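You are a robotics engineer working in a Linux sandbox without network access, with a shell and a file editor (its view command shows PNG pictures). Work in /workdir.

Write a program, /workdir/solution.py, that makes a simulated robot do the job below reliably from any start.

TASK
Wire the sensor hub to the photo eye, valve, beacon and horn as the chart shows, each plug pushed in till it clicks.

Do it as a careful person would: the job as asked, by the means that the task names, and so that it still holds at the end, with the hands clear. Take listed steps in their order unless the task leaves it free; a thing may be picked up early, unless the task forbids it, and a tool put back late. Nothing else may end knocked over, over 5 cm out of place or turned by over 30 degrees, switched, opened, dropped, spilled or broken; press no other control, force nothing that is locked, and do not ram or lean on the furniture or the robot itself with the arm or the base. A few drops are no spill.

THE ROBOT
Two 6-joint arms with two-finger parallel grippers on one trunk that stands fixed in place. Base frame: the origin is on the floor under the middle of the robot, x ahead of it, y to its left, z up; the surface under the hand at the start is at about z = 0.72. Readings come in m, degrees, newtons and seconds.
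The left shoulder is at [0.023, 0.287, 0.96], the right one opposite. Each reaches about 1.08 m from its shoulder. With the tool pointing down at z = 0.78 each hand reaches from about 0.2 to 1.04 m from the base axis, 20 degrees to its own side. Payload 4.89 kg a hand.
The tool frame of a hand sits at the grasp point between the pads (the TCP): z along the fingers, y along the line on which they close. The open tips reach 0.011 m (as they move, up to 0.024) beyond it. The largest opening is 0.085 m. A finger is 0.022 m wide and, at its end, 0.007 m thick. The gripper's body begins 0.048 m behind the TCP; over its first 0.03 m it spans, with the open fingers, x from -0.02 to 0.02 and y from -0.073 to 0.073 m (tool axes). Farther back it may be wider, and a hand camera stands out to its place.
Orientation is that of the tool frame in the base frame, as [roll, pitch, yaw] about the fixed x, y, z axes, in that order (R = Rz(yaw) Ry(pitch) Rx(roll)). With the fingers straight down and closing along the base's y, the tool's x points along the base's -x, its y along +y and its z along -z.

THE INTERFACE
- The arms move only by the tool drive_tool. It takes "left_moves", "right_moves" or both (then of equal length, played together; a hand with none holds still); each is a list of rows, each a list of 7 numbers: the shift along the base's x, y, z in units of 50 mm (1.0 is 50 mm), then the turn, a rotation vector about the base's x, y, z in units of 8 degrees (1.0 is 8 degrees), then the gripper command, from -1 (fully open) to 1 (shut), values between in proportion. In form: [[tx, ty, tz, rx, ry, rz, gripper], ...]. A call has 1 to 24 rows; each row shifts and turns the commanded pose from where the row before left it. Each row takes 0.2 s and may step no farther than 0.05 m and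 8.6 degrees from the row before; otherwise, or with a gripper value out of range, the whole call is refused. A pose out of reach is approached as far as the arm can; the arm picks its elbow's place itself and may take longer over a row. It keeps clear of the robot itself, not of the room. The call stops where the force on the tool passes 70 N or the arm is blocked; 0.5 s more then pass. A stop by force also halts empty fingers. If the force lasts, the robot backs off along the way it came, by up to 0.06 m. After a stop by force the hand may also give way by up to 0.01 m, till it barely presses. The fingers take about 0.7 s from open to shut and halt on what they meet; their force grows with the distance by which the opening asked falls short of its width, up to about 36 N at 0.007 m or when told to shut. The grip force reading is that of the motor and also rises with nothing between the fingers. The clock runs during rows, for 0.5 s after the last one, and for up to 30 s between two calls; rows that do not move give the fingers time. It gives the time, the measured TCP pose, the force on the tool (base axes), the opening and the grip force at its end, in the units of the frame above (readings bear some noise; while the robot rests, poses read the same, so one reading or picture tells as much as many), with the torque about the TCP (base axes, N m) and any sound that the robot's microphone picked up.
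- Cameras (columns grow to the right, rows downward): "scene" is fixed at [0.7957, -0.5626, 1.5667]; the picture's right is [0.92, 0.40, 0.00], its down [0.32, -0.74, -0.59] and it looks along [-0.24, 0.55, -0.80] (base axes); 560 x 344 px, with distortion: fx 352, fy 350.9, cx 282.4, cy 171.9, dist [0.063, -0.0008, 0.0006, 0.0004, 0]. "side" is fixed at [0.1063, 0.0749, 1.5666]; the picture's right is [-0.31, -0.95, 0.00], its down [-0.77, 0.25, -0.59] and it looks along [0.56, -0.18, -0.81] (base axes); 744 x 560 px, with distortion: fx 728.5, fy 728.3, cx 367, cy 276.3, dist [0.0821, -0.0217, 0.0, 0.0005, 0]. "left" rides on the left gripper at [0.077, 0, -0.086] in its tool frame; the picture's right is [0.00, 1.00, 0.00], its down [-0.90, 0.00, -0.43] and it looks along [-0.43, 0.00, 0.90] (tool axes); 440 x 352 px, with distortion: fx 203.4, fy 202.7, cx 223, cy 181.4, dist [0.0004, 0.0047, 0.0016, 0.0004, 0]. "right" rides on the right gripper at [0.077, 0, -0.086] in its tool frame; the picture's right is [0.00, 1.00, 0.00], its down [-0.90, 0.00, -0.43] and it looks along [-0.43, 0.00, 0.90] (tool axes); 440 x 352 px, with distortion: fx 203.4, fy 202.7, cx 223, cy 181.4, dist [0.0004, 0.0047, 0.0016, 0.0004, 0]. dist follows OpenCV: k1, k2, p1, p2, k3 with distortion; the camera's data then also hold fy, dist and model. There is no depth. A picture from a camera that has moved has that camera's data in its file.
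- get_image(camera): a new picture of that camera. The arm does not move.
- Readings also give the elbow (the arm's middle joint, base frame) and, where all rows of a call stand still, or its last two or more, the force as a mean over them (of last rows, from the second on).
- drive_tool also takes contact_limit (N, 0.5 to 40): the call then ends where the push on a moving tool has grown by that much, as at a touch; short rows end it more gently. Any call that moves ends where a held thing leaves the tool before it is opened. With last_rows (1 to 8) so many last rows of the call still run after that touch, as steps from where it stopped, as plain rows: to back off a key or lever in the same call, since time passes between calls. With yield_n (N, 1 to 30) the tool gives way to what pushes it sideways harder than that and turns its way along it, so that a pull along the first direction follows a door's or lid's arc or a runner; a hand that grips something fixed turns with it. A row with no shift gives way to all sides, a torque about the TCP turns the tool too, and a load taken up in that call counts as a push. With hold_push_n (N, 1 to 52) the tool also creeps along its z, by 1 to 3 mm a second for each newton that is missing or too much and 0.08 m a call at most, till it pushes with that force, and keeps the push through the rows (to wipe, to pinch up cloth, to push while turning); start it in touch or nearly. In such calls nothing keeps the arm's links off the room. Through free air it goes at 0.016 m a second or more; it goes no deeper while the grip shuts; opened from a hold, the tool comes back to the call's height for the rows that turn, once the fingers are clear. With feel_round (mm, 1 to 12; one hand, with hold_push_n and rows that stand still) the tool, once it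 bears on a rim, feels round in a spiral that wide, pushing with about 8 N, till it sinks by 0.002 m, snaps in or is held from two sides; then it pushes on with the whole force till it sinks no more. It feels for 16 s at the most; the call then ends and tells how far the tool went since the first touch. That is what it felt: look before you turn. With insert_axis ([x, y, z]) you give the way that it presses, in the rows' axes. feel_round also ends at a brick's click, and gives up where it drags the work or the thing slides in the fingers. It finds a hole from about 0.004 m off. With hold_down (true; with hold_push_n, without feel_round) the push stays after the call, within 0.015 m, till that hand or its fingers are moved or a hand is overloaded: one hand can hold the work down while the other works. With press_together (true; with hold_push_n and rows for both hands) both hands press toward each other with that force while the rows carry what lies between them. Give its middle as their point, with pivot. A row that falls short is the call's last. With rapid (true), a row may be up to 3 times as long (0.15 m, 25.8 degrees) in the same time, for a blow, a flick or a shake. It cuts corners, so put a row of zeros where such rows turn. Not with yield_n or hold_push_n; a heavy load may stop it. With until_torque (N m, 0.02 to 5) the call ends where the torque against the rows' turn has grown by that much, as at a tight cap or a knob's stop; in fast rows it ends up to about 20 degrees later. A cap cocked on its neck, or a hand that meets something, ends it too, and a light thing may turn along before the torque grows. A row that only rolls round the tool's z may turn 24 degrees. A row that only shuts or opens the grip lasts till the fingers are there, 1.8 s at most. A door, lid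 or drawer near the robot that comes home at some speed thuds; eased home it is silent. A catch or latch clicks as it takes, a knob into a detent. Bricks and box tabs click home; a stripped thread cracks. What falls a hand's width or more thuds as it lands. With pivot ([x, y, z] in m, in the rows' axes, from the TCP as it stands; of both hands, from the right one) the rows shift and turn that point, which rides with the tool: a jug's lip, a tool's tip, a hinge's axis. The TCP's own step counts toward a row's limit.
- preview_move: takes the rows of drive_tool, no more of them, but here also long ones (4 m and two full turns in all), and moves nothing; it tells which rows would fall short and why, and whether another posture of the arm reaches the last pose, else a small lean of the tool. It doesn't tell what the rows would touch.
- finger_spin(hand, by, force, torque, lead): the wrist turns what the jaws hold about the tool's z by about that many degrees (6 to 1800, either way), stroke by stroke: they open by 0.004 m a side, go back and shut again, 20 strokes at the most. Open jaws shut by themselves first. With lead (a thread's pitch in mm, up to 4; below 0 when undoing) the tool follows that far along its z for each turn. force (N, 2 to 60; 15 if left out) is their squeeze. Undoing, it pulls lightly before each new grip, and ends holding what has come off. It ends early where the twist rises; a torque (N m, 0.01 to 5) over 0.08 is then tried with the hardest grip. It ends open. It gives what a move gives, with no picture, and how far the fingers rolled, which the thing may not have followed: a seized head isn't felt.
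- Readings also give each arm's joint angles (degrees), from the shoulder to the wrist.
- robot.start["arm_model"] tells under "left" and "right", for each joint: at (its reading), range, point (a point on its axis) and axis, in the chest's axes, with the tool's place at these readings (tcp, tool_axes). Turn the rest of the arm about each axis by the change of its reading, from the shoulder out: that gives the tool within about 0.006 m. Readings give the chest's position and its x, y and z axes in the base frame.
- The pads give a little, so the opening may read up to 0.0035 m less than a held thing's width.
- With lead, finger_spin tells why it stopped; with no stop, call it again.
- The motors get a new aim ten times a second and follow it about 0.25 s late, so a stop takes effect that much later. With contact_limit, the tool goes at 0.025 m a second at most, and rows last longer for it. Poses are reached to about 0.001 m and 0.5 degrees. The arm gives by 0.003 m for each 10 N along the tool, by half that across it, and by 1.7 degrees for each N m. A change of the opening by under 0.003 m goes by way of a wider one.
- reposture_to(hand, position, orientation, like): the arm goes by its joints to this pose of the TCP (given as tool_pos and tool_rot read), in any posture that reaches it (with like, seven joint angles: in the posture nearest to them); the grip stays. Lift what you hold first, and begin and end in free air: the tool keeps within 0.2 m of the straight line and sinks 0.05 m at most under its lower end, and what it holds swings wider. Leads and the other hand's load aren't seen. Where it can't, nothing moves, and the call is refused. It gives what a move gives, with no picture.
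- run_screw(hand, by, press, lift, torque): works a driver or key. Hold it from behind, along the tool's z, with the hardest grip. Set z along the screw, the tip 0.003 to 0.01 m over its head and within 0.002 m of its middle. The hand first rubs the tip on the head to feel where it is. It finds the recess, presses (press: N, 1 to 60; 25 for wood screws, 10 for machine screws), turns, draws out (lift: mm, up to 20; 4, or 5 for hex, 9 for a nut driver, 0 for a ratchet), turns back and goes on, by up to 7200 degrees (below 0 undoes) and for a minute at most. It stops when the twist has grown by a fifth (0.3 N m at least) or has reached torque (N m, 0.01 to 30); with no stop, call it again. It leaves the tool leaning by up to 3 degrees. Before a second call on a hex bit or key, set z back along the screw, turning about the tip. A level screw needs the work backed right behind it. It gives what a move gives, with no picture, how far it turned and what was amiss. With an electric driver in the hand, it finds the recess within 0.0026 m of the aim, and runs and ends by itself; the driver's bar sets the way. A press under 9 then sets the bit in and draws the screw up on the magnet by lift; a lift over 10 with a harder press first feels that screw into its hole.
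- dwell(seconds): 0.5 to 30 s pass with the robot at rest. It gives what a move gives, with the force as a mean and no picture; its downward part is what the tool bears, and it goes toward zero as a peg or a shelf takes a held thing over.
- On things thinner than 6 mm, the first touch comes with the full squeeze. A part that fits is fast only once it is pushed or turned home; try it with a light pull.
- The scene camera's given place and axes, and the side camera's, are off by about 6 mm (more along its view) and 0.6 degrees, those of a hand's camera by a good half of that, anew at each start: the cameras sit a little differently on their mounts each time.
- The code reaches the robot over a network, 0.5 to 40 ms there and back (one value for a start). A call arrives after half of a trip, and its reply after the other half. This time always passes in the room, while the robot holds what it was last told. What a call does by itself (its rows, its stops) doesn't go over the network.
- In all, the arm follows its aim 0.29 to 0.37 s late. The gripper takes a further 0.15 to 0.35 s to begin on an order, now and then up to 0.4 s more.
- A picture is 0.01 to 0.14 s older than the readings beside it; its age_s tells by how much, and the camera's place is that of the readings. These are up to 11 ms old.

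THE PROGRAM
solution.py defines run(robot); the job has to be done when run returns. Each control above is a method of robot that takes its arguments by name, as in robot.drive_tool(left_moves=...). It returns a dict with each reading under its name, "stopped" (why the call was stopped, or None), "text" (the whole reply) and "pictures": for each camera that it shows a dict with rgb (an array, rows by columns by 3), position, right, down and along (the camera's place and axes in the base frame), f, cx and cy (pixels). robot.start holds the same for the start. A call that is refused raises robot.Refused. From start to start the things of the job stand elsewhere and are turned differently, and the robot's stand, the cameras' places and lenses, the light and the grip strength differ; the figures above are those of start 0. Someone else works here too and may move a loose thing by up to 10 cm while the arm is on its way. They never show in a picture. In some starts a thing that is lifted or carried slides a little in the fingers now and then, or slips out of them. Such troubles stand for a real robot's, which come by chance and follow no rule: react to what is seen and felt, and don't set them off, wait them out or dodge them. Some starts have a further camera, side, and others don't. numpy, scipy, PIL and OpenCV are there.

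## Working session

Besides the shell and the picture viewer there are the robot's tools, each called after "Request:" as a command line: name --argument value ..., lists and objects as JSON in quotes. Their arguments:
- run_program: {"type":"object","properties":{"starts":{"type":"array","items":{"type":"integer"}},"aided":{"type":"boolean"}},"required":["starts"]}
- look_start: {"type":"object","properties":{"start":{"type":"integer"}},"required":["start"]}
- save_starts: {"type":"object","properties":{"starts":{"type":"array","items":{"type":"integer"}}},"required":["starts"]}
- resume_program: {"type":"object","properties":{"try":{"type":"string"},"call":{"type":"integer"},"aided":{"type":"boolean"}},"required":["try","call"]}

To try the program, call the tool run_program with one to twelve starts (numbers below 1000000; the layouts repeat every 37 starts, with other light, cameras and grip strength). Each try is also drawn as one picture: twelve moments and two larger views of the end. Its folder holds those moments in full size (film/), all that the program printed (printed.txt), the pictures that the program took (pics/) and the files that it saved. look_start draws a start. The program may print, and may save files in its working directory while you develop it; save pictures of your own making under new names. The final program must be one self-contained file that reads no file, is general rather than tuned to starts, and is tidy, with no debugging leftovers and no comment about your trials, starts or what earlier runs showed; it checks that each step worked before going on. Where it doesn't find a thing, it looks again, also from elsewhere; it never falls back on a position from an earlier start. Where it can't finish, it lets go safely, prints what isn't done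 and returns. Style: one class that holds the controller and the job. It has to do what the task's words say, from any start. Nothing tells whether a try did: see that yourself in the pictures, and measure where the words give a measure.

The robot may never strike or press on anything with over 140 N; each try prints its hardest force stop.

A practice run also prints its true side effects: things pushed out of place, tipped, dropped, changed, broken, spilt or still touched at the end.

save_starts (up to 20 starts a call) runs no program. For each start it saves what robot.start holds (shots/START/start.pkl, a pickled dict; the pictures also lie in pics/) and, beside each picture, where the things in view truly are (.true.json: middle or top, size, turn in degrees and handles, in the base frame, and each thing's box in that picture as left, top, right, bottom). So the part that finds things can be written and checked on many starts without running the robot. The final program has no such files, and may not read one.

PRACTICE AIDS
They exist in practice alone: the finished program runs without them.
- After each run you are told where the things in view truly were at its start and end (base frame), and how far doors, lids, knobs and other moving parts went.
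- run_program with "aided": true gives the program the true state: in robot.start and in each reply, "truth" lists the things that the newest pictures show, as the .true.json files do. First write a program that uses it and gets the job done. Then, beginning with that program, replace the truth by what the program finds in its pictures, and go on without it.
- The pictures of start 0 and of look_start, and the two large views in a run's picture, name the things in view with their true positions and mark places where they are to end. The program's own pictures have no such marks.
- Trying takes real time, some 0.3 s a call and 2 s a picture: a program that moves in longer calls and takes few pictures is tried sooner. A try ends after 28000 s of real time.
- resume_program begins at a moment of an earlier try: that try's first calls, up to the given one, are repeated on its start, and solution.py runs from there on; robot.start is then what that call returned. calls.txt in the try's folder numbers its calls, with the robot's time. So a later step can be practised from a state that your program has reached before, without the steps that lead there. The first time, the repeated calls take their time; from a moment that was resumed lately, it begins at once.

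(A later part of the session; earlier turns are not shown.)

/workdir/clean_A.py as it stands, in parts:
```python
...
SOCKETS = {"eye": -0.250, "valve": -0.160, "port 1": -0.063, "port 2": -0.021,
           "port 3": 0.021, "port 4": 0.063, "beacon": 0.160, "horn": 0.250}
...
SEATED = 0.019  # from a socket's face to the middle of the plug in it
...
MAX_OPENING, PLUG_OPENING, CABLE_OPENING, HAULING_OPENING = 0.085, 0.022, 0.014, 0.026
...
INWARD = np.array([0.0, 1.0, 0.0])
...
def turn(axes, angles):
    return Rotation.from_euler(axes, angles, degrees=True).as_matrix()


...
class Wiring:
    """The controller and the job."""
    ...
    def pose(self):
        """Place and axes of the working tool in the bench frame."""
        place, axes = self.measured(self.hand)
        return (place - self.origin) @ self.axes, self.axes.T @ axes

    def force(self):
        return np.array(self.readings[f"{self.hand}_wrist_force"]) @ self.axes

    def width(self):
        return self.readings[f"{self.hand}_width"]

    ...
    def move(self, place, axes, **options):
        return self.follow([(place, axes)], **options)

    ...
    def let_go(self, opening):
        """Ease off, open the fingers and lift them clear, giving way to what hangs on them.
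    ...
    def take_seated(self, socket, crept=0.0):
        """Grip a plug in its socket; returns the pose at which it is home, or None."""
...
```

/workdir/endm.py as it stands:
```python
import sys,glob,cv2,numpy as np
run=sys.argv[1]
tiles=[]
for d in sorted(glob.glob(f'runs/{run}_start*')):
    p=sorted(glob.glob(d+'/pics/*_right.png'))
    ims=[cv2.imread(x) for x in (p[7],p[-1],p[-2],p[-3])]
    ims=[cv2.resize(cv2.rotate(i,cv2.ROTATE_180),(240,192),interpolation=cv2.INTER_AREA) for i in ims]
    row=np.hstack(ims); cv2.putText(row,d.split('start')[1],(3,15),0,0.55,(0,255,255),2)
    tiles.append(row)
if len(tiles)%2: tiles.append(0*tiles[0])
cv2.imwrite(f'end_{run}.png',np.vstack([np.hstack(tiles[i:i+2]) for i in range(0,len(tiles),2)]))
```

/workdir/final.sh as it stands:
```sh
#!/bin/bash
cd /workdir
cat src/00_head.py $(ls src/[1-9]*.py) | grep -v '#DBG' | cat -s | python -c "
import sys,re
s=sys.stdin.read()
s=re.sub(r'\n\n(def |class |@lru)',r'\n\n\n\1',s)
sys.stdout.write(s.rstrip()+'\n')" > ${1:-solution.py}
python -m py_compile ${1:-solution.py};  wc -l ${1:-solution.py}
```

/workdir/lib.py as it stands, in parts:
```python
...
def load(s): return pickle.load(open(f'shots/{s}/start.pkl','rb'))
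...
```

View /workdir/end_028.png

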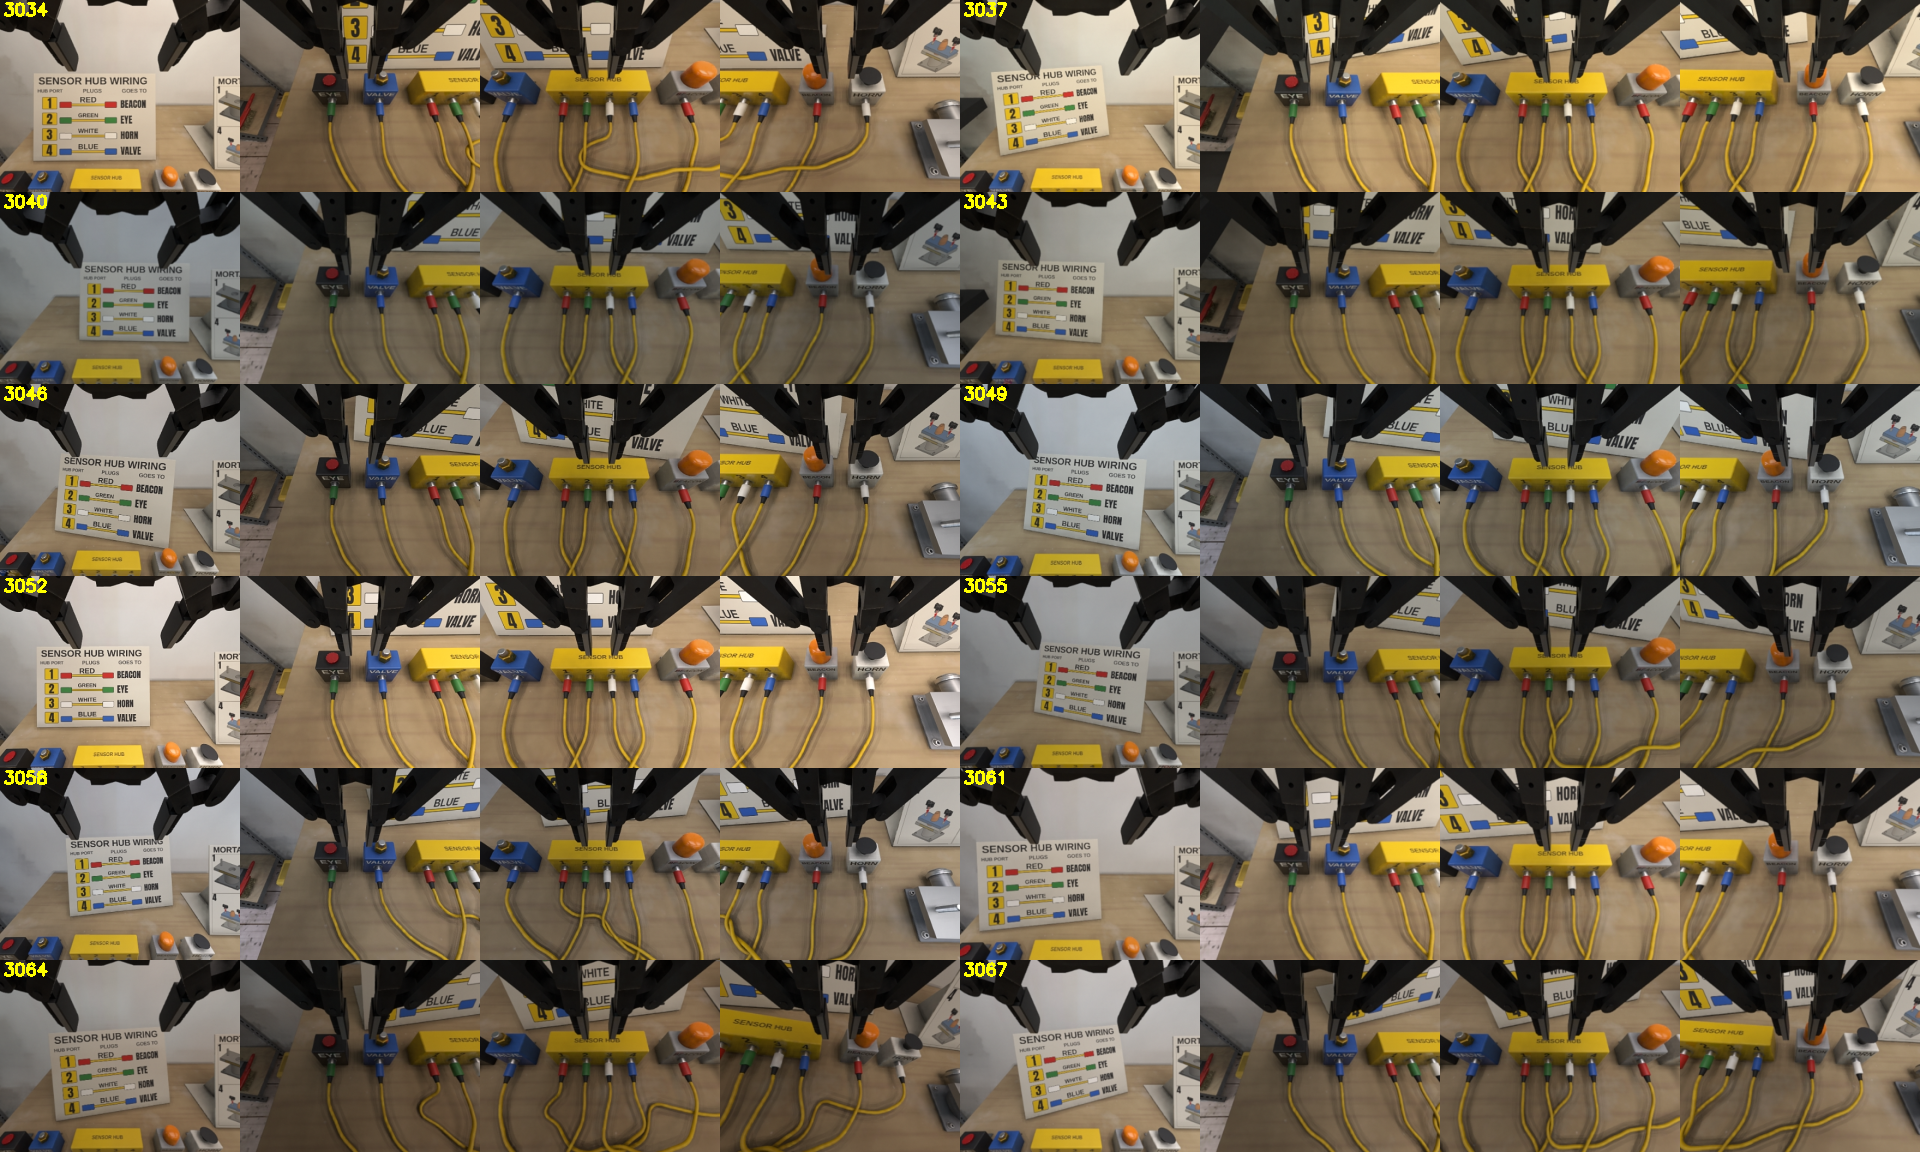

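Request:
run_program --starts '[3405,3408,3411,3414,3417,3420,3423,3426,3429,3432,3435,3438]'

```text
start 3405: the program ran to its end; ended at 470 s after 234 calls; force stops 0; side effects: none; picture: runs/029_start3405/film.png
truly, at the start (base frame, m): lead with red plugs middle [0.782, -0.009, 0.723]; red plug middle [0.638, 0.163, 0.727], turned -138.0 degrees; red plug middle [0.934, -0.176, 0.727], turned -134.0 degrees; lead with green plugs middle [0.762, -0.079, 0.723]; green plug middle [0.916, -0.242, 0.727], turned 54.0 degrees; green plug middle [0.607, 0.084, 0.727], turned -126.0 degrees; lead with white plugs middle [0.839, 0.035, 0.723]; white plug middle [0.668, 0.18, 0.727], turned 42.0 degrees; white plug middle [1.01, -0.111, 0.727], turned -143.0 degrees; lead with blue plugs middle [0.684, 0.06, 0.723]; blue plug middle [0.822, -0.117, 0.727], turned 67.0 degrees; blue plug middle [0.544, 0.236, 0.727], turned -1.0 degrees
truly, at the end (base frame, m): lead with red plugs middle [0.768, -0.005, 0.735]; red plug middle [0.767, 0.149, 0.75], turned 157.0 degrees; red plug middle [0.925, -0.008, 0.75], turned 135.0 degrees; lead with green plugs middle [0.643, 0.122, 0.736]; green plug middle [0.797, 0.119, 0.75], turned 132.0 degrees; green plug middle [0.635, 0.281, 0.75], turned -44.0 degrees; lead with white plugs middle [0.83, -0.065, 0.735]; white plug middle [0.826, 0.09, 0.75], turned 136.0 degrees; white plug middle [0.988, -0.072, 0.75], turned 136.0 degrees; lead with blue plugs middle [0.703, 0.061, 0.734]; blue plug middle [0.856, 0.06, 0.75], turned 133.0 degrees; blue plug middle [0.698, 0.217, 0.749], turned -89.0 degrees; wiring chart middle [0.955, 0.361, 0.853], turned -52.0 degrees
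All eight plugs clicked home.

start 3408: the program ran to its end; ended at 547 s after 262 calls; force stops 0; side effects: none; picture: runs/029_start3408/film.png
truly, at the start (base frame, m): lead with red plugs middle [0.762, 0.017, 0.727]; red plug middle [0.591, 0.163, 0.727], turned 53.0 degrees; red plug middle [0.926, -0.137, 0.727], turned 45.0 degrees; lead with green plugs middle [0.669, -0.176, 0.723]; green plug middle [0.828, -0.334, 0.727], turned 56.0 degrees; green plug middle [0.509, -0.018, 0.727], turned -124.0 degrees; lead with white plugs middle [0.668, 0.049, 0.723]; white plug middle [0.509, 0.208, 0.727], turned 41.0 degrees; white plug middle [0.836, -0.098, 0.727], turned -125.0 degrees; lead with blue plugs middle [0.703, -0.074, 0.723]; blue plug middle [0.882, -0.209, 0.727], turned 54.0 degrees; blue plug middle [0.523, 0.062, 0.727], turned 52.0 degrees; clamp plate middle [0.912, -0.417, 0.726], turned -45.0 degrees
truly, at the end (base frame, m): lead with red plugs middle [0.693, -0.071, 0.734]; red plug middle [0.696, 0.078, 0.75], turned -44.0 degrees; red plug middle [0.854, -0.079, 0.75], turned -42.0 degrees; lead with green plugs middle [0.571, 0.051, 0.735]; green plug middle [0.726, 0.049, 0.75], turned -45.0 degrees; green plug middle [0.564, 0.211, 0.75], turned -49.0 degrees; lead with white plugs middle [0.758, -0.134, 0.735]; white plug middle [0.756, 0.019, 0.75], turned -52.0 degrees; white plug middle [0.917, -0.143, 0.75], turned -44.0 degrees; lead with blue plugs middle [0.633, -0.01, 0.735]; blue plug middle [0.785, -0.011, 0.75], turned 136.0 degrees; blue plug middle [0.628, 0.147, 0.75], turned -45.0 degrees
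All eight plugs clicked home.

start 3411: the program ran to its end; ended at 527 s after 261 calls; force stops 0; side effects: none; picture: runs/029_start3411/film.png
truly, at the start (base frame, m): lead with red plugs middle [0.79, 0.005, 0.725]; red plug middle [0.661, 0.189, 0.727], turned -146.0 degrees; red plug middle [0.927, -0.174, 0.727], turned -138.0 degrees; lead with green plugs middle [0.648, -0.112, 0.723]; green plug middle [0.8, -0.277, 0.727], turned 54.0 degrees; green plug middle [0.494, 0.052, 0.727], turned -127.0 degrees; lead with white plugs middle [0.728, 0.09, 0.723]; white plug middle [0.562, 0.24, 0.727], turned 37.0 degrees; white plug middle [0.895, -0.061, 0.727], turned -153.0 degrees; lead with blue plugs middle [0.641, 0.026, 0.723]; blue plug middle [0.801, -0.132, 0.727], turned 46.0 degrees; blue plug middle [0.48, 0.183, 0.727], turned 45.0 degrees
truly, at the end (base frame, m): lead with red plugs middle [0.732, -0.039, 0.733]; red plug middle [0.732, 0.114, 0.75], turned -44.0 degrees; red plug middle [0.889, -0.044, 0.75], turned -71.0 degrees; lead with green plugs middle [0.607, 0.086, 0.735]; green plug middle [0.761, 0.084, 0.75], turned -47.0 degrees; green plug middle [0.599, 0.246, 0.75], turned 140.0 degrees; lead with white plugs middle [0.801, -0.108, 0.737]; white plug middle [0.791, 0.054, 0.749], turned 135.0 degrees; white plug middle [0.953, -0.108, 0.75], turned -45.0 degrees; lead with blue plugs middle [0.667, 0.026, 0.735]; blue plug middle [0.821, 0.025, 0.75], turned -44.0 degrees; blue plug middle [0.663, 0.182, 0.75], turned 144.0 degrees
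All eight plugs clicked home.

start 3414: the program ran to its end; ended at 616 s after 293 calls; force stops 0; side effects: none; picture: runs/029_start3414/film.png
truly, at the start (base frame, m): lead with red plugs middle [0.826, -0.003, 0.723]; red plug middle [0.679, 0.168, 0.727], turned -123.0 degrees; red plug middle [0.971, -0.174, 0.727], turned -165.0 degrees; lead with green plugs middle [0.749, -0.13, 0.723]; green plug middle [0.927, -0.266, 0.727], turned 64.0 degrees; green plug middle [0.569, 0.006, 0.727], turned -117.0 degrees; lead with white plugs middle [0.713, 0.081, 0.723]; white plug middle [0.548, 0.233, 0.727], turned 38.0 degrees; white plug middle [0.874, -0.076, 0.727], turned -175.0 degrees; lead with blue plugs middle [0.645, 0.008, 0.723]; blue plug middle [0.806, -0.148, 0.727], turned 47.0 degrees; blue plug middle [0.483, 0.164, 0.727], turned 45.0 degrees; wiring chart middle [0.873, 0.289, 0.853], turned -37.0 degrees
truly, at the end (base frame, m): lead with red plugs middle [0.728, -0.039, 0.74]; red plug middle [0.732, 0.113, 0.75], turned 136.0 degrees; red plug middle [0.889, -0.044, 0.75], turned -45.0 degrees; lead with green plugs middle [0.607, 0.086, 0.735]; green plug middle [0.761, 0.084, 0.75], turned -44.0 degrees; green plug middle [0.6, 0.246, 0.75], turned 136.0 degrees; lead with white plugs middle [0.796, -0.101, 0.736]; white plug middle [0.791, 0.054, 0.75], turned -46.0 degrees; white plug middle [0.951, -0.108, 0.75], turned 135.0 degrees; lead with blue plugs middle [0.667, 0.025, 0.734]; blue plug middle [0.82, 0.024, 0.75], turned -33.0 degrees; blue plug middle [0.663, 0.182, 0.75], turned 140.0 degrees; wiring chart middle [0.873, 0.289, 0.853], turned -37.0 degrees
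All eight plugs clicked home.

start 3417: the program ran to its end; ended at 615 s after 311 calls; force stops 0; side effects: none; picture: runs/029_start3417/film.png
truly, at the start (base frame, m): lead with red plugs middle [0.681, -0.053, 0.725]; red plug middle [0.522, 0.107, 0.727], turned 43.0 degrees; red plug middle [0.832, -0.218, 0.727], turned 36.0 degrees; lead with green plugs middle [0.722, -0.158, 0.723]; green plug middle [0.847, -0.344, 0.727], turned -146.0 degrees; green plug middle [0.606, 0.035, 0.727], turned -148.0 degrees; lead with white plugs middle [0.759, -0.067, 0.723]; white plug middle [0.597, 0.088, 0.727], turned 40.0 degrees; white plug middle [0.92, -0.225, 0.727], turned -153.0 degrees; lead with blue plugs middle [0.578, -0.139, 0.723]; blue plug middle [0.728, -0.306, 0.727], turned 43.0 degrees; blue plug middle [0.426, 0.027, 0.727], turned 42.0 degrees; wiring chart middle [0.869, 0.131, 0.853], turned -54.0 degrees; clamp plate middle [0.877, -0.453, 0.726], turned -45.0 degrees
truly, at the end (base frame, m): lead with red plugs middle [0.654, -0.1, 0.734]; red plug middle [0.661, 0.043, 0.75], turned 139.0 degrees; red plug middle [0.818, -0.115, 0.75], turned -48.0 degrees; lead with green plugs middle [0.537, 0.015, 0.735]; green plug middle [0.691, 0.013, 0.75], turned 136.0 degrees; green plug middle [0.529, 0.175, 0.75], turned -49.0 degrees; lead with white plugs middle [0.722, -0.169, 0.733]; white plug middle [0.72, -0.016, 0.75], turned 136.0 degrees; white plug middle [0.882, -0.178, 0.749], turned -140.0 degrees; lead with blue plugs middle [0.595, -0.044, 0.738]; blue plug middle [0.75, -0.046, 0.75], turned 133.0 degrees; blue plug middle [0.592, 0.112, 0.75], turned -46.0 degrees
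All eight plugs clicked home.

start 3420: the program ran to its end; ended at 448 s after 226 calls; force stops 0; side effects: none; picture: runs/029_start3420/film.png
truly, at the start (base frame, m): lead with red plugs middle [0.802, -0.032, 0.723]; red plug middle [0.608, 0.082, 0.727], turned -64.0 degrees; red plug middle [0.996, -0.147, 0.727], turned 65.0 degrees; lead with green plugs middle [0.615, -0.037, 0.723]; green plug middle [0.767, -0.203, 0.727], turned 53.0 degrees; green plug middle [0.462, 0.128, 0.727], turned -127.0 degrees; lead with white plugs middle [0.732, 0.06, 0.725]; white plug middle [0.58, 0.225, 0.727], turned 42.0 degrees; white plug middle [0.88, -0.109, 0.727], turned 37.0 degrees; lead with blue plugs middle [0.793, 0.006, 0.726]; blue plug middle [0.912, -0.183, 0.727], turned 31.0 degrees; blue plug middle [0.658, 0.185, 0.727], turned 39.0 degrees
truly, at the end (base frame, m): lead with red plugs middle [0.743, -0.039, 0.743]; red plug middle [0.732, 0.114, 0.75], turned -50.0 degrees; red plug middle [0.889, -0.044, 0.75], turned -46.0 degrees; lead with green plugs middle [0.606, 0.087, 0.735]; green plug middle [0.761, 0.084, 0.75], turned -52.0 degrees; green plug middle [0.599, 0.246, 0.75], turned 137.0 degrees; lead with white plugs middle [0.792, -0.092, 0.737]; white plug middle [0.791, 0.054, 0.75], turned -46.0 degrees; white plug middle [0.953, -0.108, 0.75], turned 135.0 degrees; lead with blue plugs middle [0.674, 0.019, 0.737]; blue plug middle [0.821, 0.025, 0.75], turned 134.0 degrees; blue plug middle [0.663, 0.182, 0.749], turned -33.0 degrees
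All eight plugs clicked home.

start 3423: the program ran to its end; ended at 558 s after 264 calls; force stops 0; side effects: none; picture: runs/029_start3423/film.png
truly, at the start (base frame, m): lead with red plugs middle [0.748, -0.056, 0.724]; red plug middle [0.639, 0.133, 0.727], turned 178.0 degrees; red plug middle [0.899, -0.22, 0.727], turned -140.0 degrees; lead with green plugs middle [0.649, -0.173, 0.724]; green plug middle [0.79, -0.348, 0.727], turned -141.0 degrees; green plug middle [0.503, -0.002, 0.728], turned -134.0 degrees; lead with white plugs middle [0.627, 0.028, 0.725]; white plug middle [0.557, 0.189, 0.727], turned -132.0 degrees; white plug middle [0.497, -0.039, 0.728], turned 89.0 degrees; lead with blue plugs middle [0.642, 0.011, 0.729]; blue plug middle [0.846, -0.07, 0.727], turned 75.0 degrees; blue plug middle [0.494, 0.166, 0.727], turned 27.0 degrees; clamp plate middle [0.912, -0.417, 0.726], turned -45.0 degrees; wiring chart middle [0.904, 0.248, 0.853], turned -40.0 degrees
truly, at the end (base frame, m): lead with red plugs middle [0.696, -0.075, 0.734]; red plug middle [0.696, 0.078, 0.75], turned 139.0 degrees; red plug middle [0.854, -0.079, 0.75], turned -66.0 degrees; lead with green plugs middle [0.572, 0.051, 0.736]; green plug middle [0.726, 0.049, 0.75], turned -47.0 degrees; green plug middle [0.564, 0.211, 0.75], turned 141.0 degrees; lead with white plugs middle [0.774, -0.103, 0.741]; white plug middle [0.918, -0.143, 0.75], turned -45.0 degrees; white plug middle [0.756, 0.019, 0.75], turned -44.0 degrees; lead with blue plugs middle [0.631, -0.009, 0.733]; blue plug middle [0.785, -0.011, 0.75], turned -48.0 degrees; blue plug middle [0.628, 0.146, 0.75], turned -42.0 degrees
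All eight plugs clicked home.

start 3426: the program ran to its end; ended at 702 s after 334 calls; force stops 0; side effects: none; picture: runs/029_start3426/film.png
truly, at the start (base frame, m): lead with red plugs middle [0.774, -0.029, 0.724]; red plug middle [0.656, 0.16, 0.728], turned -167.0 degrees; red plug middle [0.911, -0.207, 0.727], turned -142.0 degrees; lead with green plugs middle [0.629, -0.083, 0.723]; green plug middle [0.787, -0.243, 0.727], turned 55.0 degrees; green plug middle [0.471, 0.077, 0.727], turned -124.0 degrees; lead with white plugs middle [0.794, 0.047, 0.723]; white plug middle [0.638, 0.209, 0.727], turned -5.0 degrees; white plug middle [0.948, -0.117, 0.727], turned -144.0 degrees; lead with blue plugs middle [0.711, 0.071, 0.723]; blue plug middle [0.877, -0.08, 0.727], turned 94.0 degrees; blue plug middle [0.536, 0.212, 0.727], turned 35.0 degrees
truly, at the end (base frame, m): lead with red plugs middle [0.732, -0.04, 0.736]; red plug middle [0.732, 0.114, 0.75], turned 140.0 degrees; red plug middle [0.889, -0.044, 0.75], turned -52.0 degrees; lead with green plugs middle [0.607, 0.086, 0.735]; green plug middle [0.761, 0.084, 0.75], turned -44.0 degrees; green plug middle [0.599, 0.246, 0.75], turned -59.0 degrees; lead with white plugs middle [0.794, -0.103, 0.737]; white plug middle [0.791, 0.054, 0.75], turned 135.0 degrees; white plug middle [0.953, -0.108, 0.75], turned -45.0 degrees; lead with blue plugs middle [0.666, 0.027, 0.734]; blue plug middle [0.821, 0.025, 0.75], turned -48.0 degrees; blue plug middle [0.663, 0.182, 0.75], turned -56.0 degrees
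All eight plugs clicked home.

start 3429: the program ran to its end; ended at 537 s after 264 calls; force stops 0; side effects: none; picture: runs/029_start3429/film.png
truly, at the start (base frame, m): lead with red plugs middle [0.733, -0.07, 0.728]; red plug middle [0.522, 0.008, 0.727], turned 72.0 degrees; red plug middle [0.937, -0.164, 0.727], turned 60.0 degrees; lead with green plugs middle [0.556, -0.059, 0.723]; green plug middle [0.706, -0.226, 0.727], turned 46.0 degrees; green plug middle [0.409, 0.112, 0.727], turned -123.0 degrees; lead with white plugs middle [0.659, 0.027, 0.723]; white plug middle [0.515, 0.199, 0.727], turned 33.0 degrees; white plug middle [0.8, -0.148, 0.727], turned -142.0 degrees; lead with blue plugs middle [0.609, 0.002, 0.723]; blue plug middle [0.745, -0.176, 0.727], turned 38.0 degrees; blue plug middle [0.47, 0.18, 0.727], turned 37.0 degrees; wiring chart middle [0.957, 0.147, 0.853], turned -43.0 degrees
truly, at the end (base frame, m): lead with red plugs middle [0.7, -0.077, 0.735]; red plug middle [0.696, 0.078, 0.749], turned -45.0 degrees; red plug middle [0.854, -0.079, 0.75], turned 135.0 degrees; lead with green plugs middle [0.571, 0.051, 0.735]; green plug middle [0.726, 0.049, 0.75], turned -46.0 degrees; green plug middle [0.564, 0.211, 0.75], turned 133.0 degrees; lead with white plugs middle [0.755, -0.131, 0.737]; white plug middle [0.756, 0.019, 0.75], turned -54.0 degrees; white plug middle [0.918, -0.143, 0.75], turned -46.0 degrees; lead with blue plugs middle [0.633, -0.011, 0.736]; blue plug middle [0.785, -0.011, 0.751], turned 99.0 degrees; blue plug middle [0.628, 0.147, 0.75], turned -49.0 degrees
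All eight plugs clicked home.

start 3432: the program ran to its end; ended at 506 s after 244 calls; force stops 0; side effects: none; picture: runs/029_start3432/film.png
truly, at the start (base frame, m): lead with red plugs middle [0.777, -0.051, 0.723]; red plug middle [0.647, 0.133, 0.727], turned -133.0 degrees; red plug middle [0.907, -0.234, 0.727], turned -148.0 degrees; lead with green plugs middle [0.645, -0.106, 0.723]; green plug middle [0.786, -0.28, 0.727], turned 50.0 degrees; green plug middle [0.503, 0.068, 0.727], turned -131.0 degrees; lead with white plugs middle [0.731, 0.106, 0.723]; white plug middle [0.583, 0.275, 0.727], turned 37.0 degrees; white plug middle [0.879, -0.063, 0.727], turned 171.0 degrees; lead with blue plugs middle [0.647, 0.024, 0.723]; blue plug middle [0.799, -0.141, 0.727], turned 43.0 degrees; blue plug middle [0.493, 0.188, 0.727], turned 42.0 degrees; clamp plate middle [0.948, -0.382, 0.726], turned -45.0 degrees
truly, at the end (base frame, m): lead with red plugs middle [0.731, -0.039, 0.735]; red plug middle [0.732, 0.114, 0.75], turned -50.0 degrees; red plug middle [0.889, -0.044, 0.75], turned 143.0 degrees; lead with green plugs middle [0.608, 0.085, 0.735]; green plug middle [0.761, 0.084, 0.75], turned 136.0 degrees; green plug middle [0.599, 0.246, 0.75], turned 136.0 degrees; lead with white plugs middle [0.795, -0.099, 0.734]; white plug middle [0.791, 0.054, 0.75], turned -45.0 degrees; white plug middle [0.953, -0.107, 0.75], turned 135.0 degrees; lead with blue plugs middle [0.667, 0.026, 0.734]; blue plug middle [0.821, 0.025, 0.75], turned -48.0 degrees; blue plug middle [0.663, 0.182, 0.75], turned 137.0 degrees; wiring chart middle [0.938, 0.249, 0.853], turned -34.0 degrees
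All eight plugs clicked home.

start 3435: the program ran to its end; ended at 731 s after 367 calls; force stops 0; side effects: none; picture: runs/029_start3435/film.png
truly, at the start (base frame, m): lead with red plugs middle [0.745, 0.092, 0.725]; red plug middle [0.635, 0.287, 0.727], turned 37.0 degrees; red plug middle [0.866, -0.098, 0.727], turned 37.0 degrees; lead with green plugs middle [0.666, -0.04, 0.723]; green plug middle [0.819, -0.205, 0.727], turned 53.0 degrees; green plug middle [0.512, 0.124, 0.727], turned -126.0 degrees; lead with white plugs middle [0.695, 0.163, 0.723]; white plug middle [0.52, 0.302, 0.727], turned -101.0 degrees; white plug middle [0.867, 0.018, 0.727], turned -138.0 degrees; lead with blue plugs middle [0.723, 0.175, 0.725]; blue plug middle [0.842, -0.013, 0.727], turned 22.0 degrees; blue plug middle [0.574, 0.341, 0.727], turned 42.0 degrees; wiring chart middle [0.815, 0.396, 0.853], turned -40.0 degrees
truly, at the end (base frame, m): lead with red plugs middle [0.697, 0.066, 0.735]; red plug middle [0.696, 0.22, 0.75], turned 123.0 degrees; red plug middle [0.854, 0.062, 0.75], turned 137.0 degrees; lead with green plugs middle [0.571, 0.193, 0.735]; green plug middle [0.726, 0.19, 0.75], turned 135.0 degrees; green plug middle [0.564, 0.352, 0.75], turned -45.0 degrees; lead with white plugs middle [0.759, 0.007, 0.734]; white plug middle [0.756, 0.16, 0.75], turned -47.0 degrees; white plug middle [0.918, -0.001, 0.75], turned 135.0 degrees; lead with blue plugs middle [0.641, 0.129, 0.733]; blue plug middle [0.785, 0.131, 0.75], turned 136.0 degrees; blue plug middle [0.627, 0.289, 0.749], turned -59.0 degrees; wiring chart middle [0.815, 0.396, 0.853], turned -40.0 degrees
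All eight plugs clicked home.

start 3438: the program ran to its end; ended at 619 s after 317 calls; force stops 0; side effects: none; picture: runs/029_start3438/film.png
truly, at the start (base frame, m): lead with red plugs middle [0.676, -0.138, 0.724]; red plug middle [0.524, 0.023, 0.727], turned -135.0 degrees; red plug middle [0.858, -0.266, 0.727], turned -117.0 degrees; lead with green plugs middle [0.632, -0.151, 0.723]; green plug middle [0.8, -0.3, 0.727], turned 58.0 degrees; green plug middle [0.462, -0.003, 0.727], turned -119.0 degrees; lead with white plugs middle [0.665, 0.02, 0.723]; white plug middle [0.52, 0.191, 0.727], turned 34.0 degrees; white plug middle [0.809, -0.153, 0.727], turned -158.0 degrees; lead with blue plugs middle [0.574, -0.03, 0.726]; blue plug middle [0.685, -0.225, 0.728], turned 16.0 degrees; blue plug middle [0.45, 0.158, 0.727], turned 36.0 degrees; wiring chart middle [0.938, 0.115, 0.853], turned -47.0 degrees
truly, at the end (base frame, m): lead with red plugs middle [0.697, -0.076, 0.737]; red plug middle [0.696, 0.079, 0.75], turned -38.0 degrees; red plug middle [0.854, -0.079, 0.75], turned -48.0 degrees; lead with green plugs middle [0.571, 0.051, 0.736]; green plug middle [0.726, 0.049, 0.75], turned -45.0 degrees; green plug middle [0.564, 0.211, 0.75], turned -64.0 degrees; lead with white plugs middle [0.759, -0.135, 0.734]; white plug middle [0.756, 0.019, 0.75], turned 137.0 degrees; white plug middle [0.918, -0.143, 0.75], turned 140.0 degrees; lead with blue plugs middle [0.631, -0.011, 0.735]; blue plug middle [0.785, -0.011, 0.749], turned 138.0 degrees; blue plug middle [0.628, 0.145, 0.749], turned -43.0 degrees
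All eight plugs clicked home.
```

```bash
cd /workdir && python endm.py 029 && cat off.py | head -30; tail -12 runs/029_start3438/calls.txt; tail -3 runs/029_start3414/calls.txt
```

```text
"""offline access to the program's class"""
import pickle, numpy as np, cv2, glob, re, builtins
from types import SimpleNamespace
def program(parts=None):
    src=''.join(open(f).read() for f in (parts or sorted(glob.glob('src/[0-9]*.py'))))
    G={'VERBOSE':False,'log':lambda *a:None,'keep':lambda *a:None,'note':lambda *a,**k:None}
    exec(compile(src,'prog','exec'),G); return G
def job_at(G,f):
    d=pickle.load(open(f,'rb')); st=d['state']
    s=int(re.search(r'start(\d+)',f).group(1))%37
    start=pickle.load(open(f'shots/{s}/start.pkl','rb'))
    rob=SimpleNamespace(start=start,get_image=lambda camera:{'text':'','pictures':{camera:d['picture']}})
    job=G['Wiring'](rob); job.origin=st['origin']; job.axes=st['axes']; job.mount=st['mount']; job.sockets=st['sockets']; job.readings.update(st['readings'])
    job.chart={'red':('port 1','beacon'),'green':('port 2','eye'),'white':('port 3','horn'),'blue':('port 4','valve')}
    if 'wired' in st: job.wired=set(st['wired'])
    return job
def view_at(G,f):
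    job=job_at(G,f); return job,job.look()
306 603.3 s drive_tool
307 604.2 s drive_tool
308 605.2 s drive_tool
309 608.7 s drive_tool
310 609.9 s drive_tool
311 612.1 s drive_tool
312 612.1 s get_image
313 614.2 s drive_tool
314 614.2 s get_image
315 616.3 s drive_tool
316 616.3 s get_image
317 618.7 s drive_tool
291 614.3 s drive_tool
292 614.3 s get_image
293 616.2 s drive_tool
```

View /workdir/end_029.png

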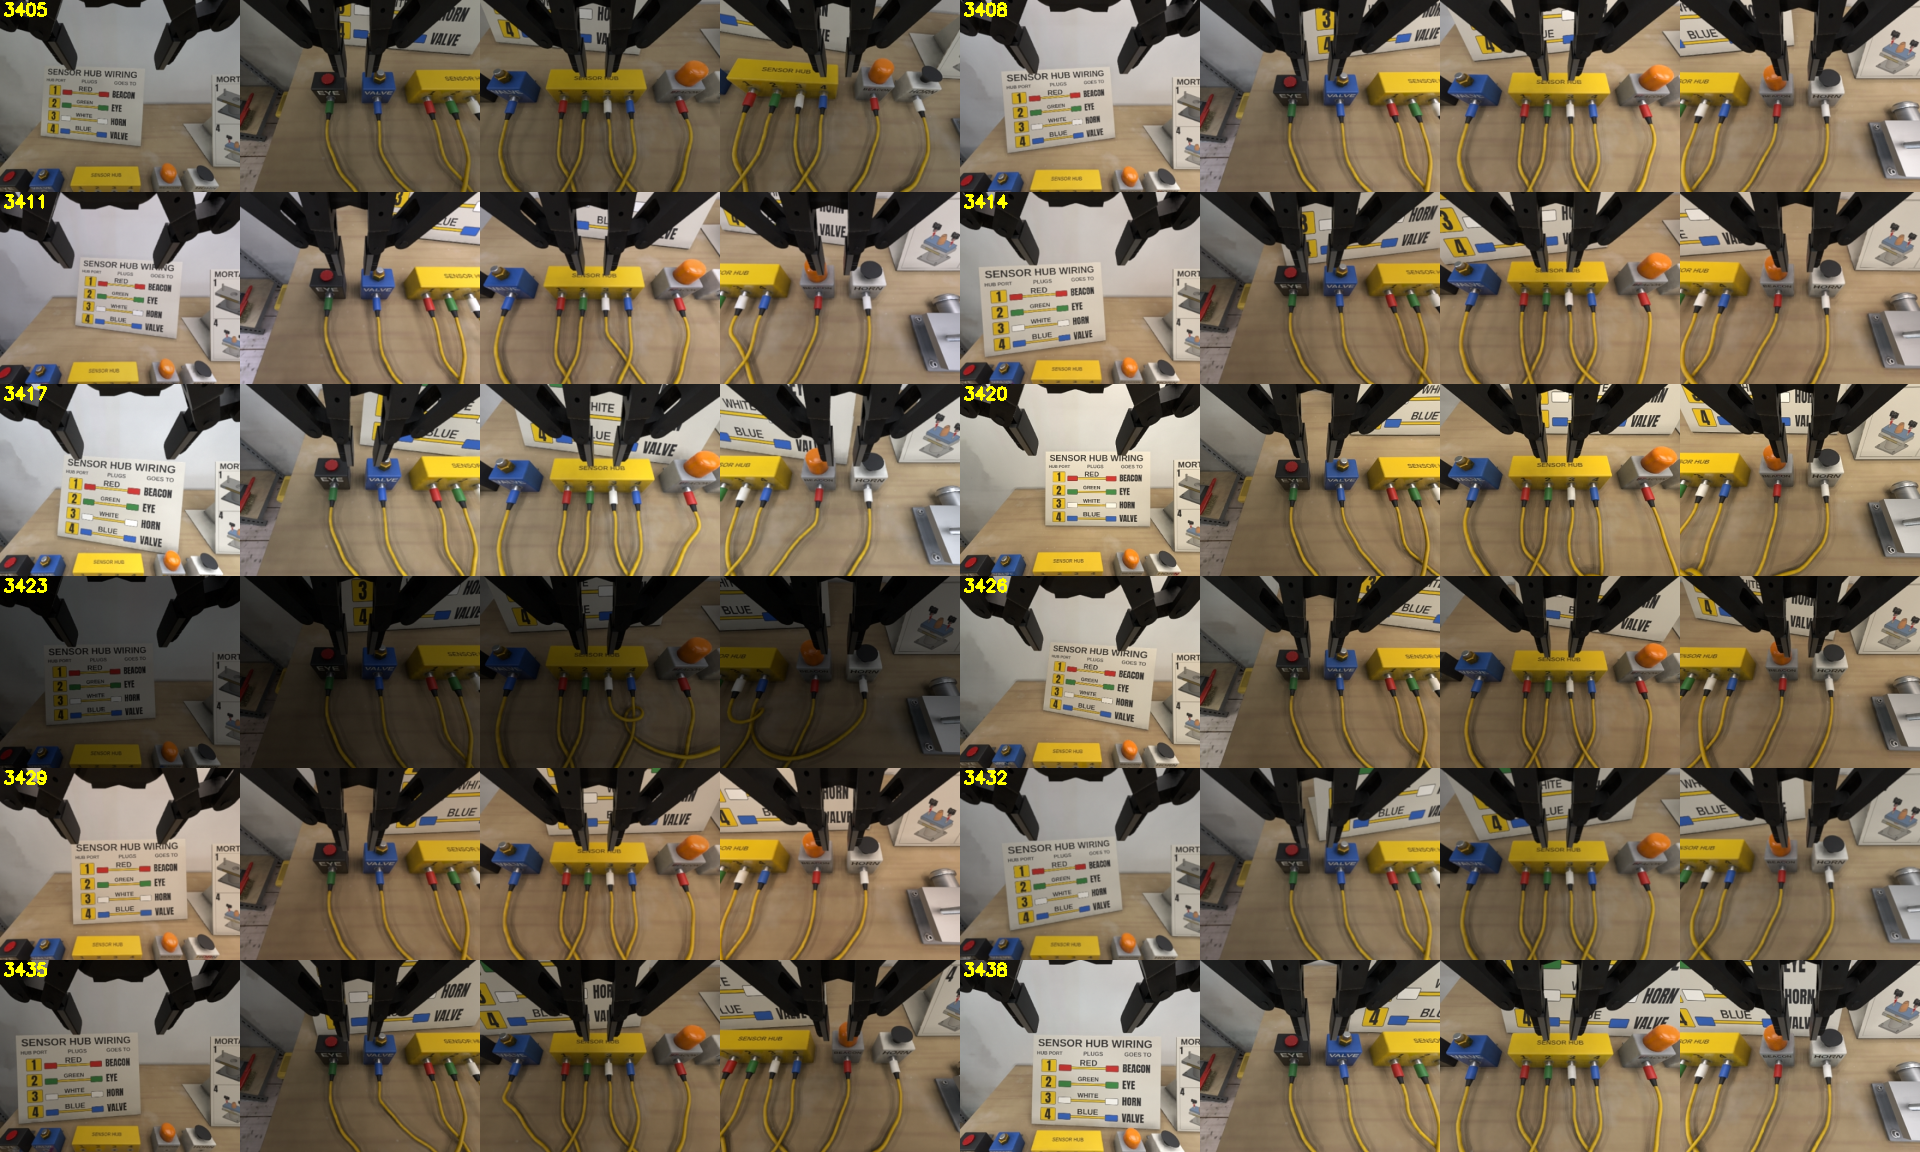

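```bash
cd /workdir && python - <<'EOF'
import pickle
s=pickle.load(open('shots/34/start.pkl','rb'))
print(s['arm_model']['right']['point'][0], s['chest position'])
pt=s['arm_model']['right']['point'][0]
open('pulltest.py','w').write(f'''

def run(robot):
    job = Wiring(robot)
    job.shoulder = lambda: (np.add(robot.start["chest position"], {list(pt)}) - job.origin) @ job.axes
    job.axes = turn("z", -45)
    job.origin = np.array([*MID, 0.72]) + SEATED * job.axes[:, 1]
    job.opening["right"] = PLUG_OPENING
    for socket in WHICH:
        job.wired = set(SOCKETS) - {{socket}}
        seat = job.take_seated(socket)
        print(socket, "width", job.width(), "force", job.force().round(1))
        place, axes = job.pose()
        job.sounds = ""
        for i in range(1, 16):
            job.move(place - 0.001 * i * INWARD, axes, rest=3)
            print(i, ((job.pose()[0] - place) * 1000).round(1), job.force().round(1), job.sounds)
            if "pop" in job.sounds:
                break
        job.sounds = ""
        job.move(seat.place + 0.007 * INWARD, seat.axes, contact_limit=20, pace=0.002)
        print("pushed back:", job.sounds)
        job.let_go(PLUG_OPENING)
''')
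EOF
(cat clean_A.py pulltest.py; echo 'MID, WHICH = (0.741, 0.034), ("valve", "beacon")') > solution.py && python -m py_compile solution.py && echo built
```

```text
[0.06, -0.42, 0.0] [0.0001, 0.0001, 0.96]
built
```

Request:
resume_program --try "029_start3438" --call 317

```text
start 3438: the program ran to its end; ended at 682 s after 38 calls; force stops 0; side effects: none; picture: runs/030_start3438/film.png
truly, at the start (base frame, m): lead with red plugs middle [0.676, -0.138, 0.724]; red plug middle [0.524, 0.023, 0.727], turned -135.0 degrees; red plug middle [0.858, -0.266, 0.727], turned -117.0 degrees; lead with green plugs middle [0.632, -0.151, 0.723]; green plug middle [0.8, -0.3, 0.727], turned 58.0 degrees; green plug middle [0.462, -0.003, 0.727], turned -119.0 degrees; lead with white plugs middle [0.665, 0.02, 0.723]; white plug middle [0.52, 0.191, 0.727], turned 34.0 degrees; white plug middle [0.809, -0.153, 0.727], turned -158.0 degrees; lead with blue plugs middle [0.574, -0.03, 0.726]; blue plug middle [0.685, -0.225, 0.728], turned 16.0 degrees; blue plug middle [0.45, 0.158, 0.727], turned 36.0 degrees; wiring chart middle [0.938, 0.115, 0.853], turned -47.0 degrees
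truly, at the end (base frame, m): lead with red plugs middle [0.697, -0.076, 0.737]; red plug middle [0.696, 0.079, 0.75], turned -40.0 degrees; red plug middle [0.854, -0.079, 0.75], turned -45.0 degrees; lead with green plugs middle [0.571, 0.051, 0.736]; green plug middle [0.726, 0.049, 0.75], turned -45.0 degrees; green plug middle [0.564, 0.211, 0.75], turned -66.0 degrees; lead with white plugs middle [0.759, -0.135, 0.734]; white plug middle [0.756, 0.019, 0.75], turned 138.0 degrees; white plug middle [0.918, -0.143, 0.75], turned 140.0 degrees; lead with blue plugs middle [0.631, -0.009, 0.735]; blue plug middle [0.785, -0.011, 0.749], turned 138.0 degrees; blue plug middle [0.628, 0.147, 0.75], turned -46.0 degrees; wiring chart middle [0.938, 0.115, 0.853], turned -47.0 degrees; clamp plate middle [0.912, -0.417, 0.726], turned -45.0 degrees; applicator leaflet middle [1.261, -0.223, 0.853], turned -45.0 degrees
valve width 0.0143 force [ 3.  -3.2  0.5]
1 [-0.1  0.   0. ] [ 2.8  2.2 -0.2] 
2 [-0.1 -0.1 -0.1] [1.3 4.6 0. ] 
3 [-0.1 -0.6 -0.1] [ 0.8  8.6 -0.3] 
4 [-0.1 -1.1 -0.2] [3.5 8.6 0.1] 
5 [-0.1 -1.7 -0.2] [ 2.8  9.2 -0.5] 
6 [-0.3 -4.7 -0.1] [ 1.5  2.5 -0.7] 
7 [-0.3 -7.4 -0.1] [ 1.9 -0.1 -0.7] heard: pop
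pushed back: heard: snap
beacon width 0.0143 force [ 1.8 -0.6  0.5]
1 [ 0.  -0.1 -0.1] [1.  4.8 0.5] 
2 [ 0.  -0.1 -0.1] [2.3 4.7 0.1] 
3 [-0.1 -0.5 -0.2] [3.  8.4 0.1] 
4 [ 0.2 -1.8 -0.4] [ 1.1  9.  -0.7] 
5 [ 0.1 -2.8 -0.3] [ 1.1  8.7 -0.8] 
6 [ 0.1 -3.2 -0.3] [3.  8.8 0.4] 
7 [ 0.  -6.5 -0.2] [1.7 4.  0.3] 
8 [-0.1 -8.8  0.1] [1.  0.4 0.5] heard: pop
pushed back: heard: snap
```

```bash
cd /workdir && ./final.sh && cmp solution.py clean_A.py && md5sum solution.py && tail -4 solution.py
```

```text
1604 solution.py
eddae7589c503655e8fc4a08fe5f1a1a  solution.py


def run(robot):
    Wiring(robot).work()
```

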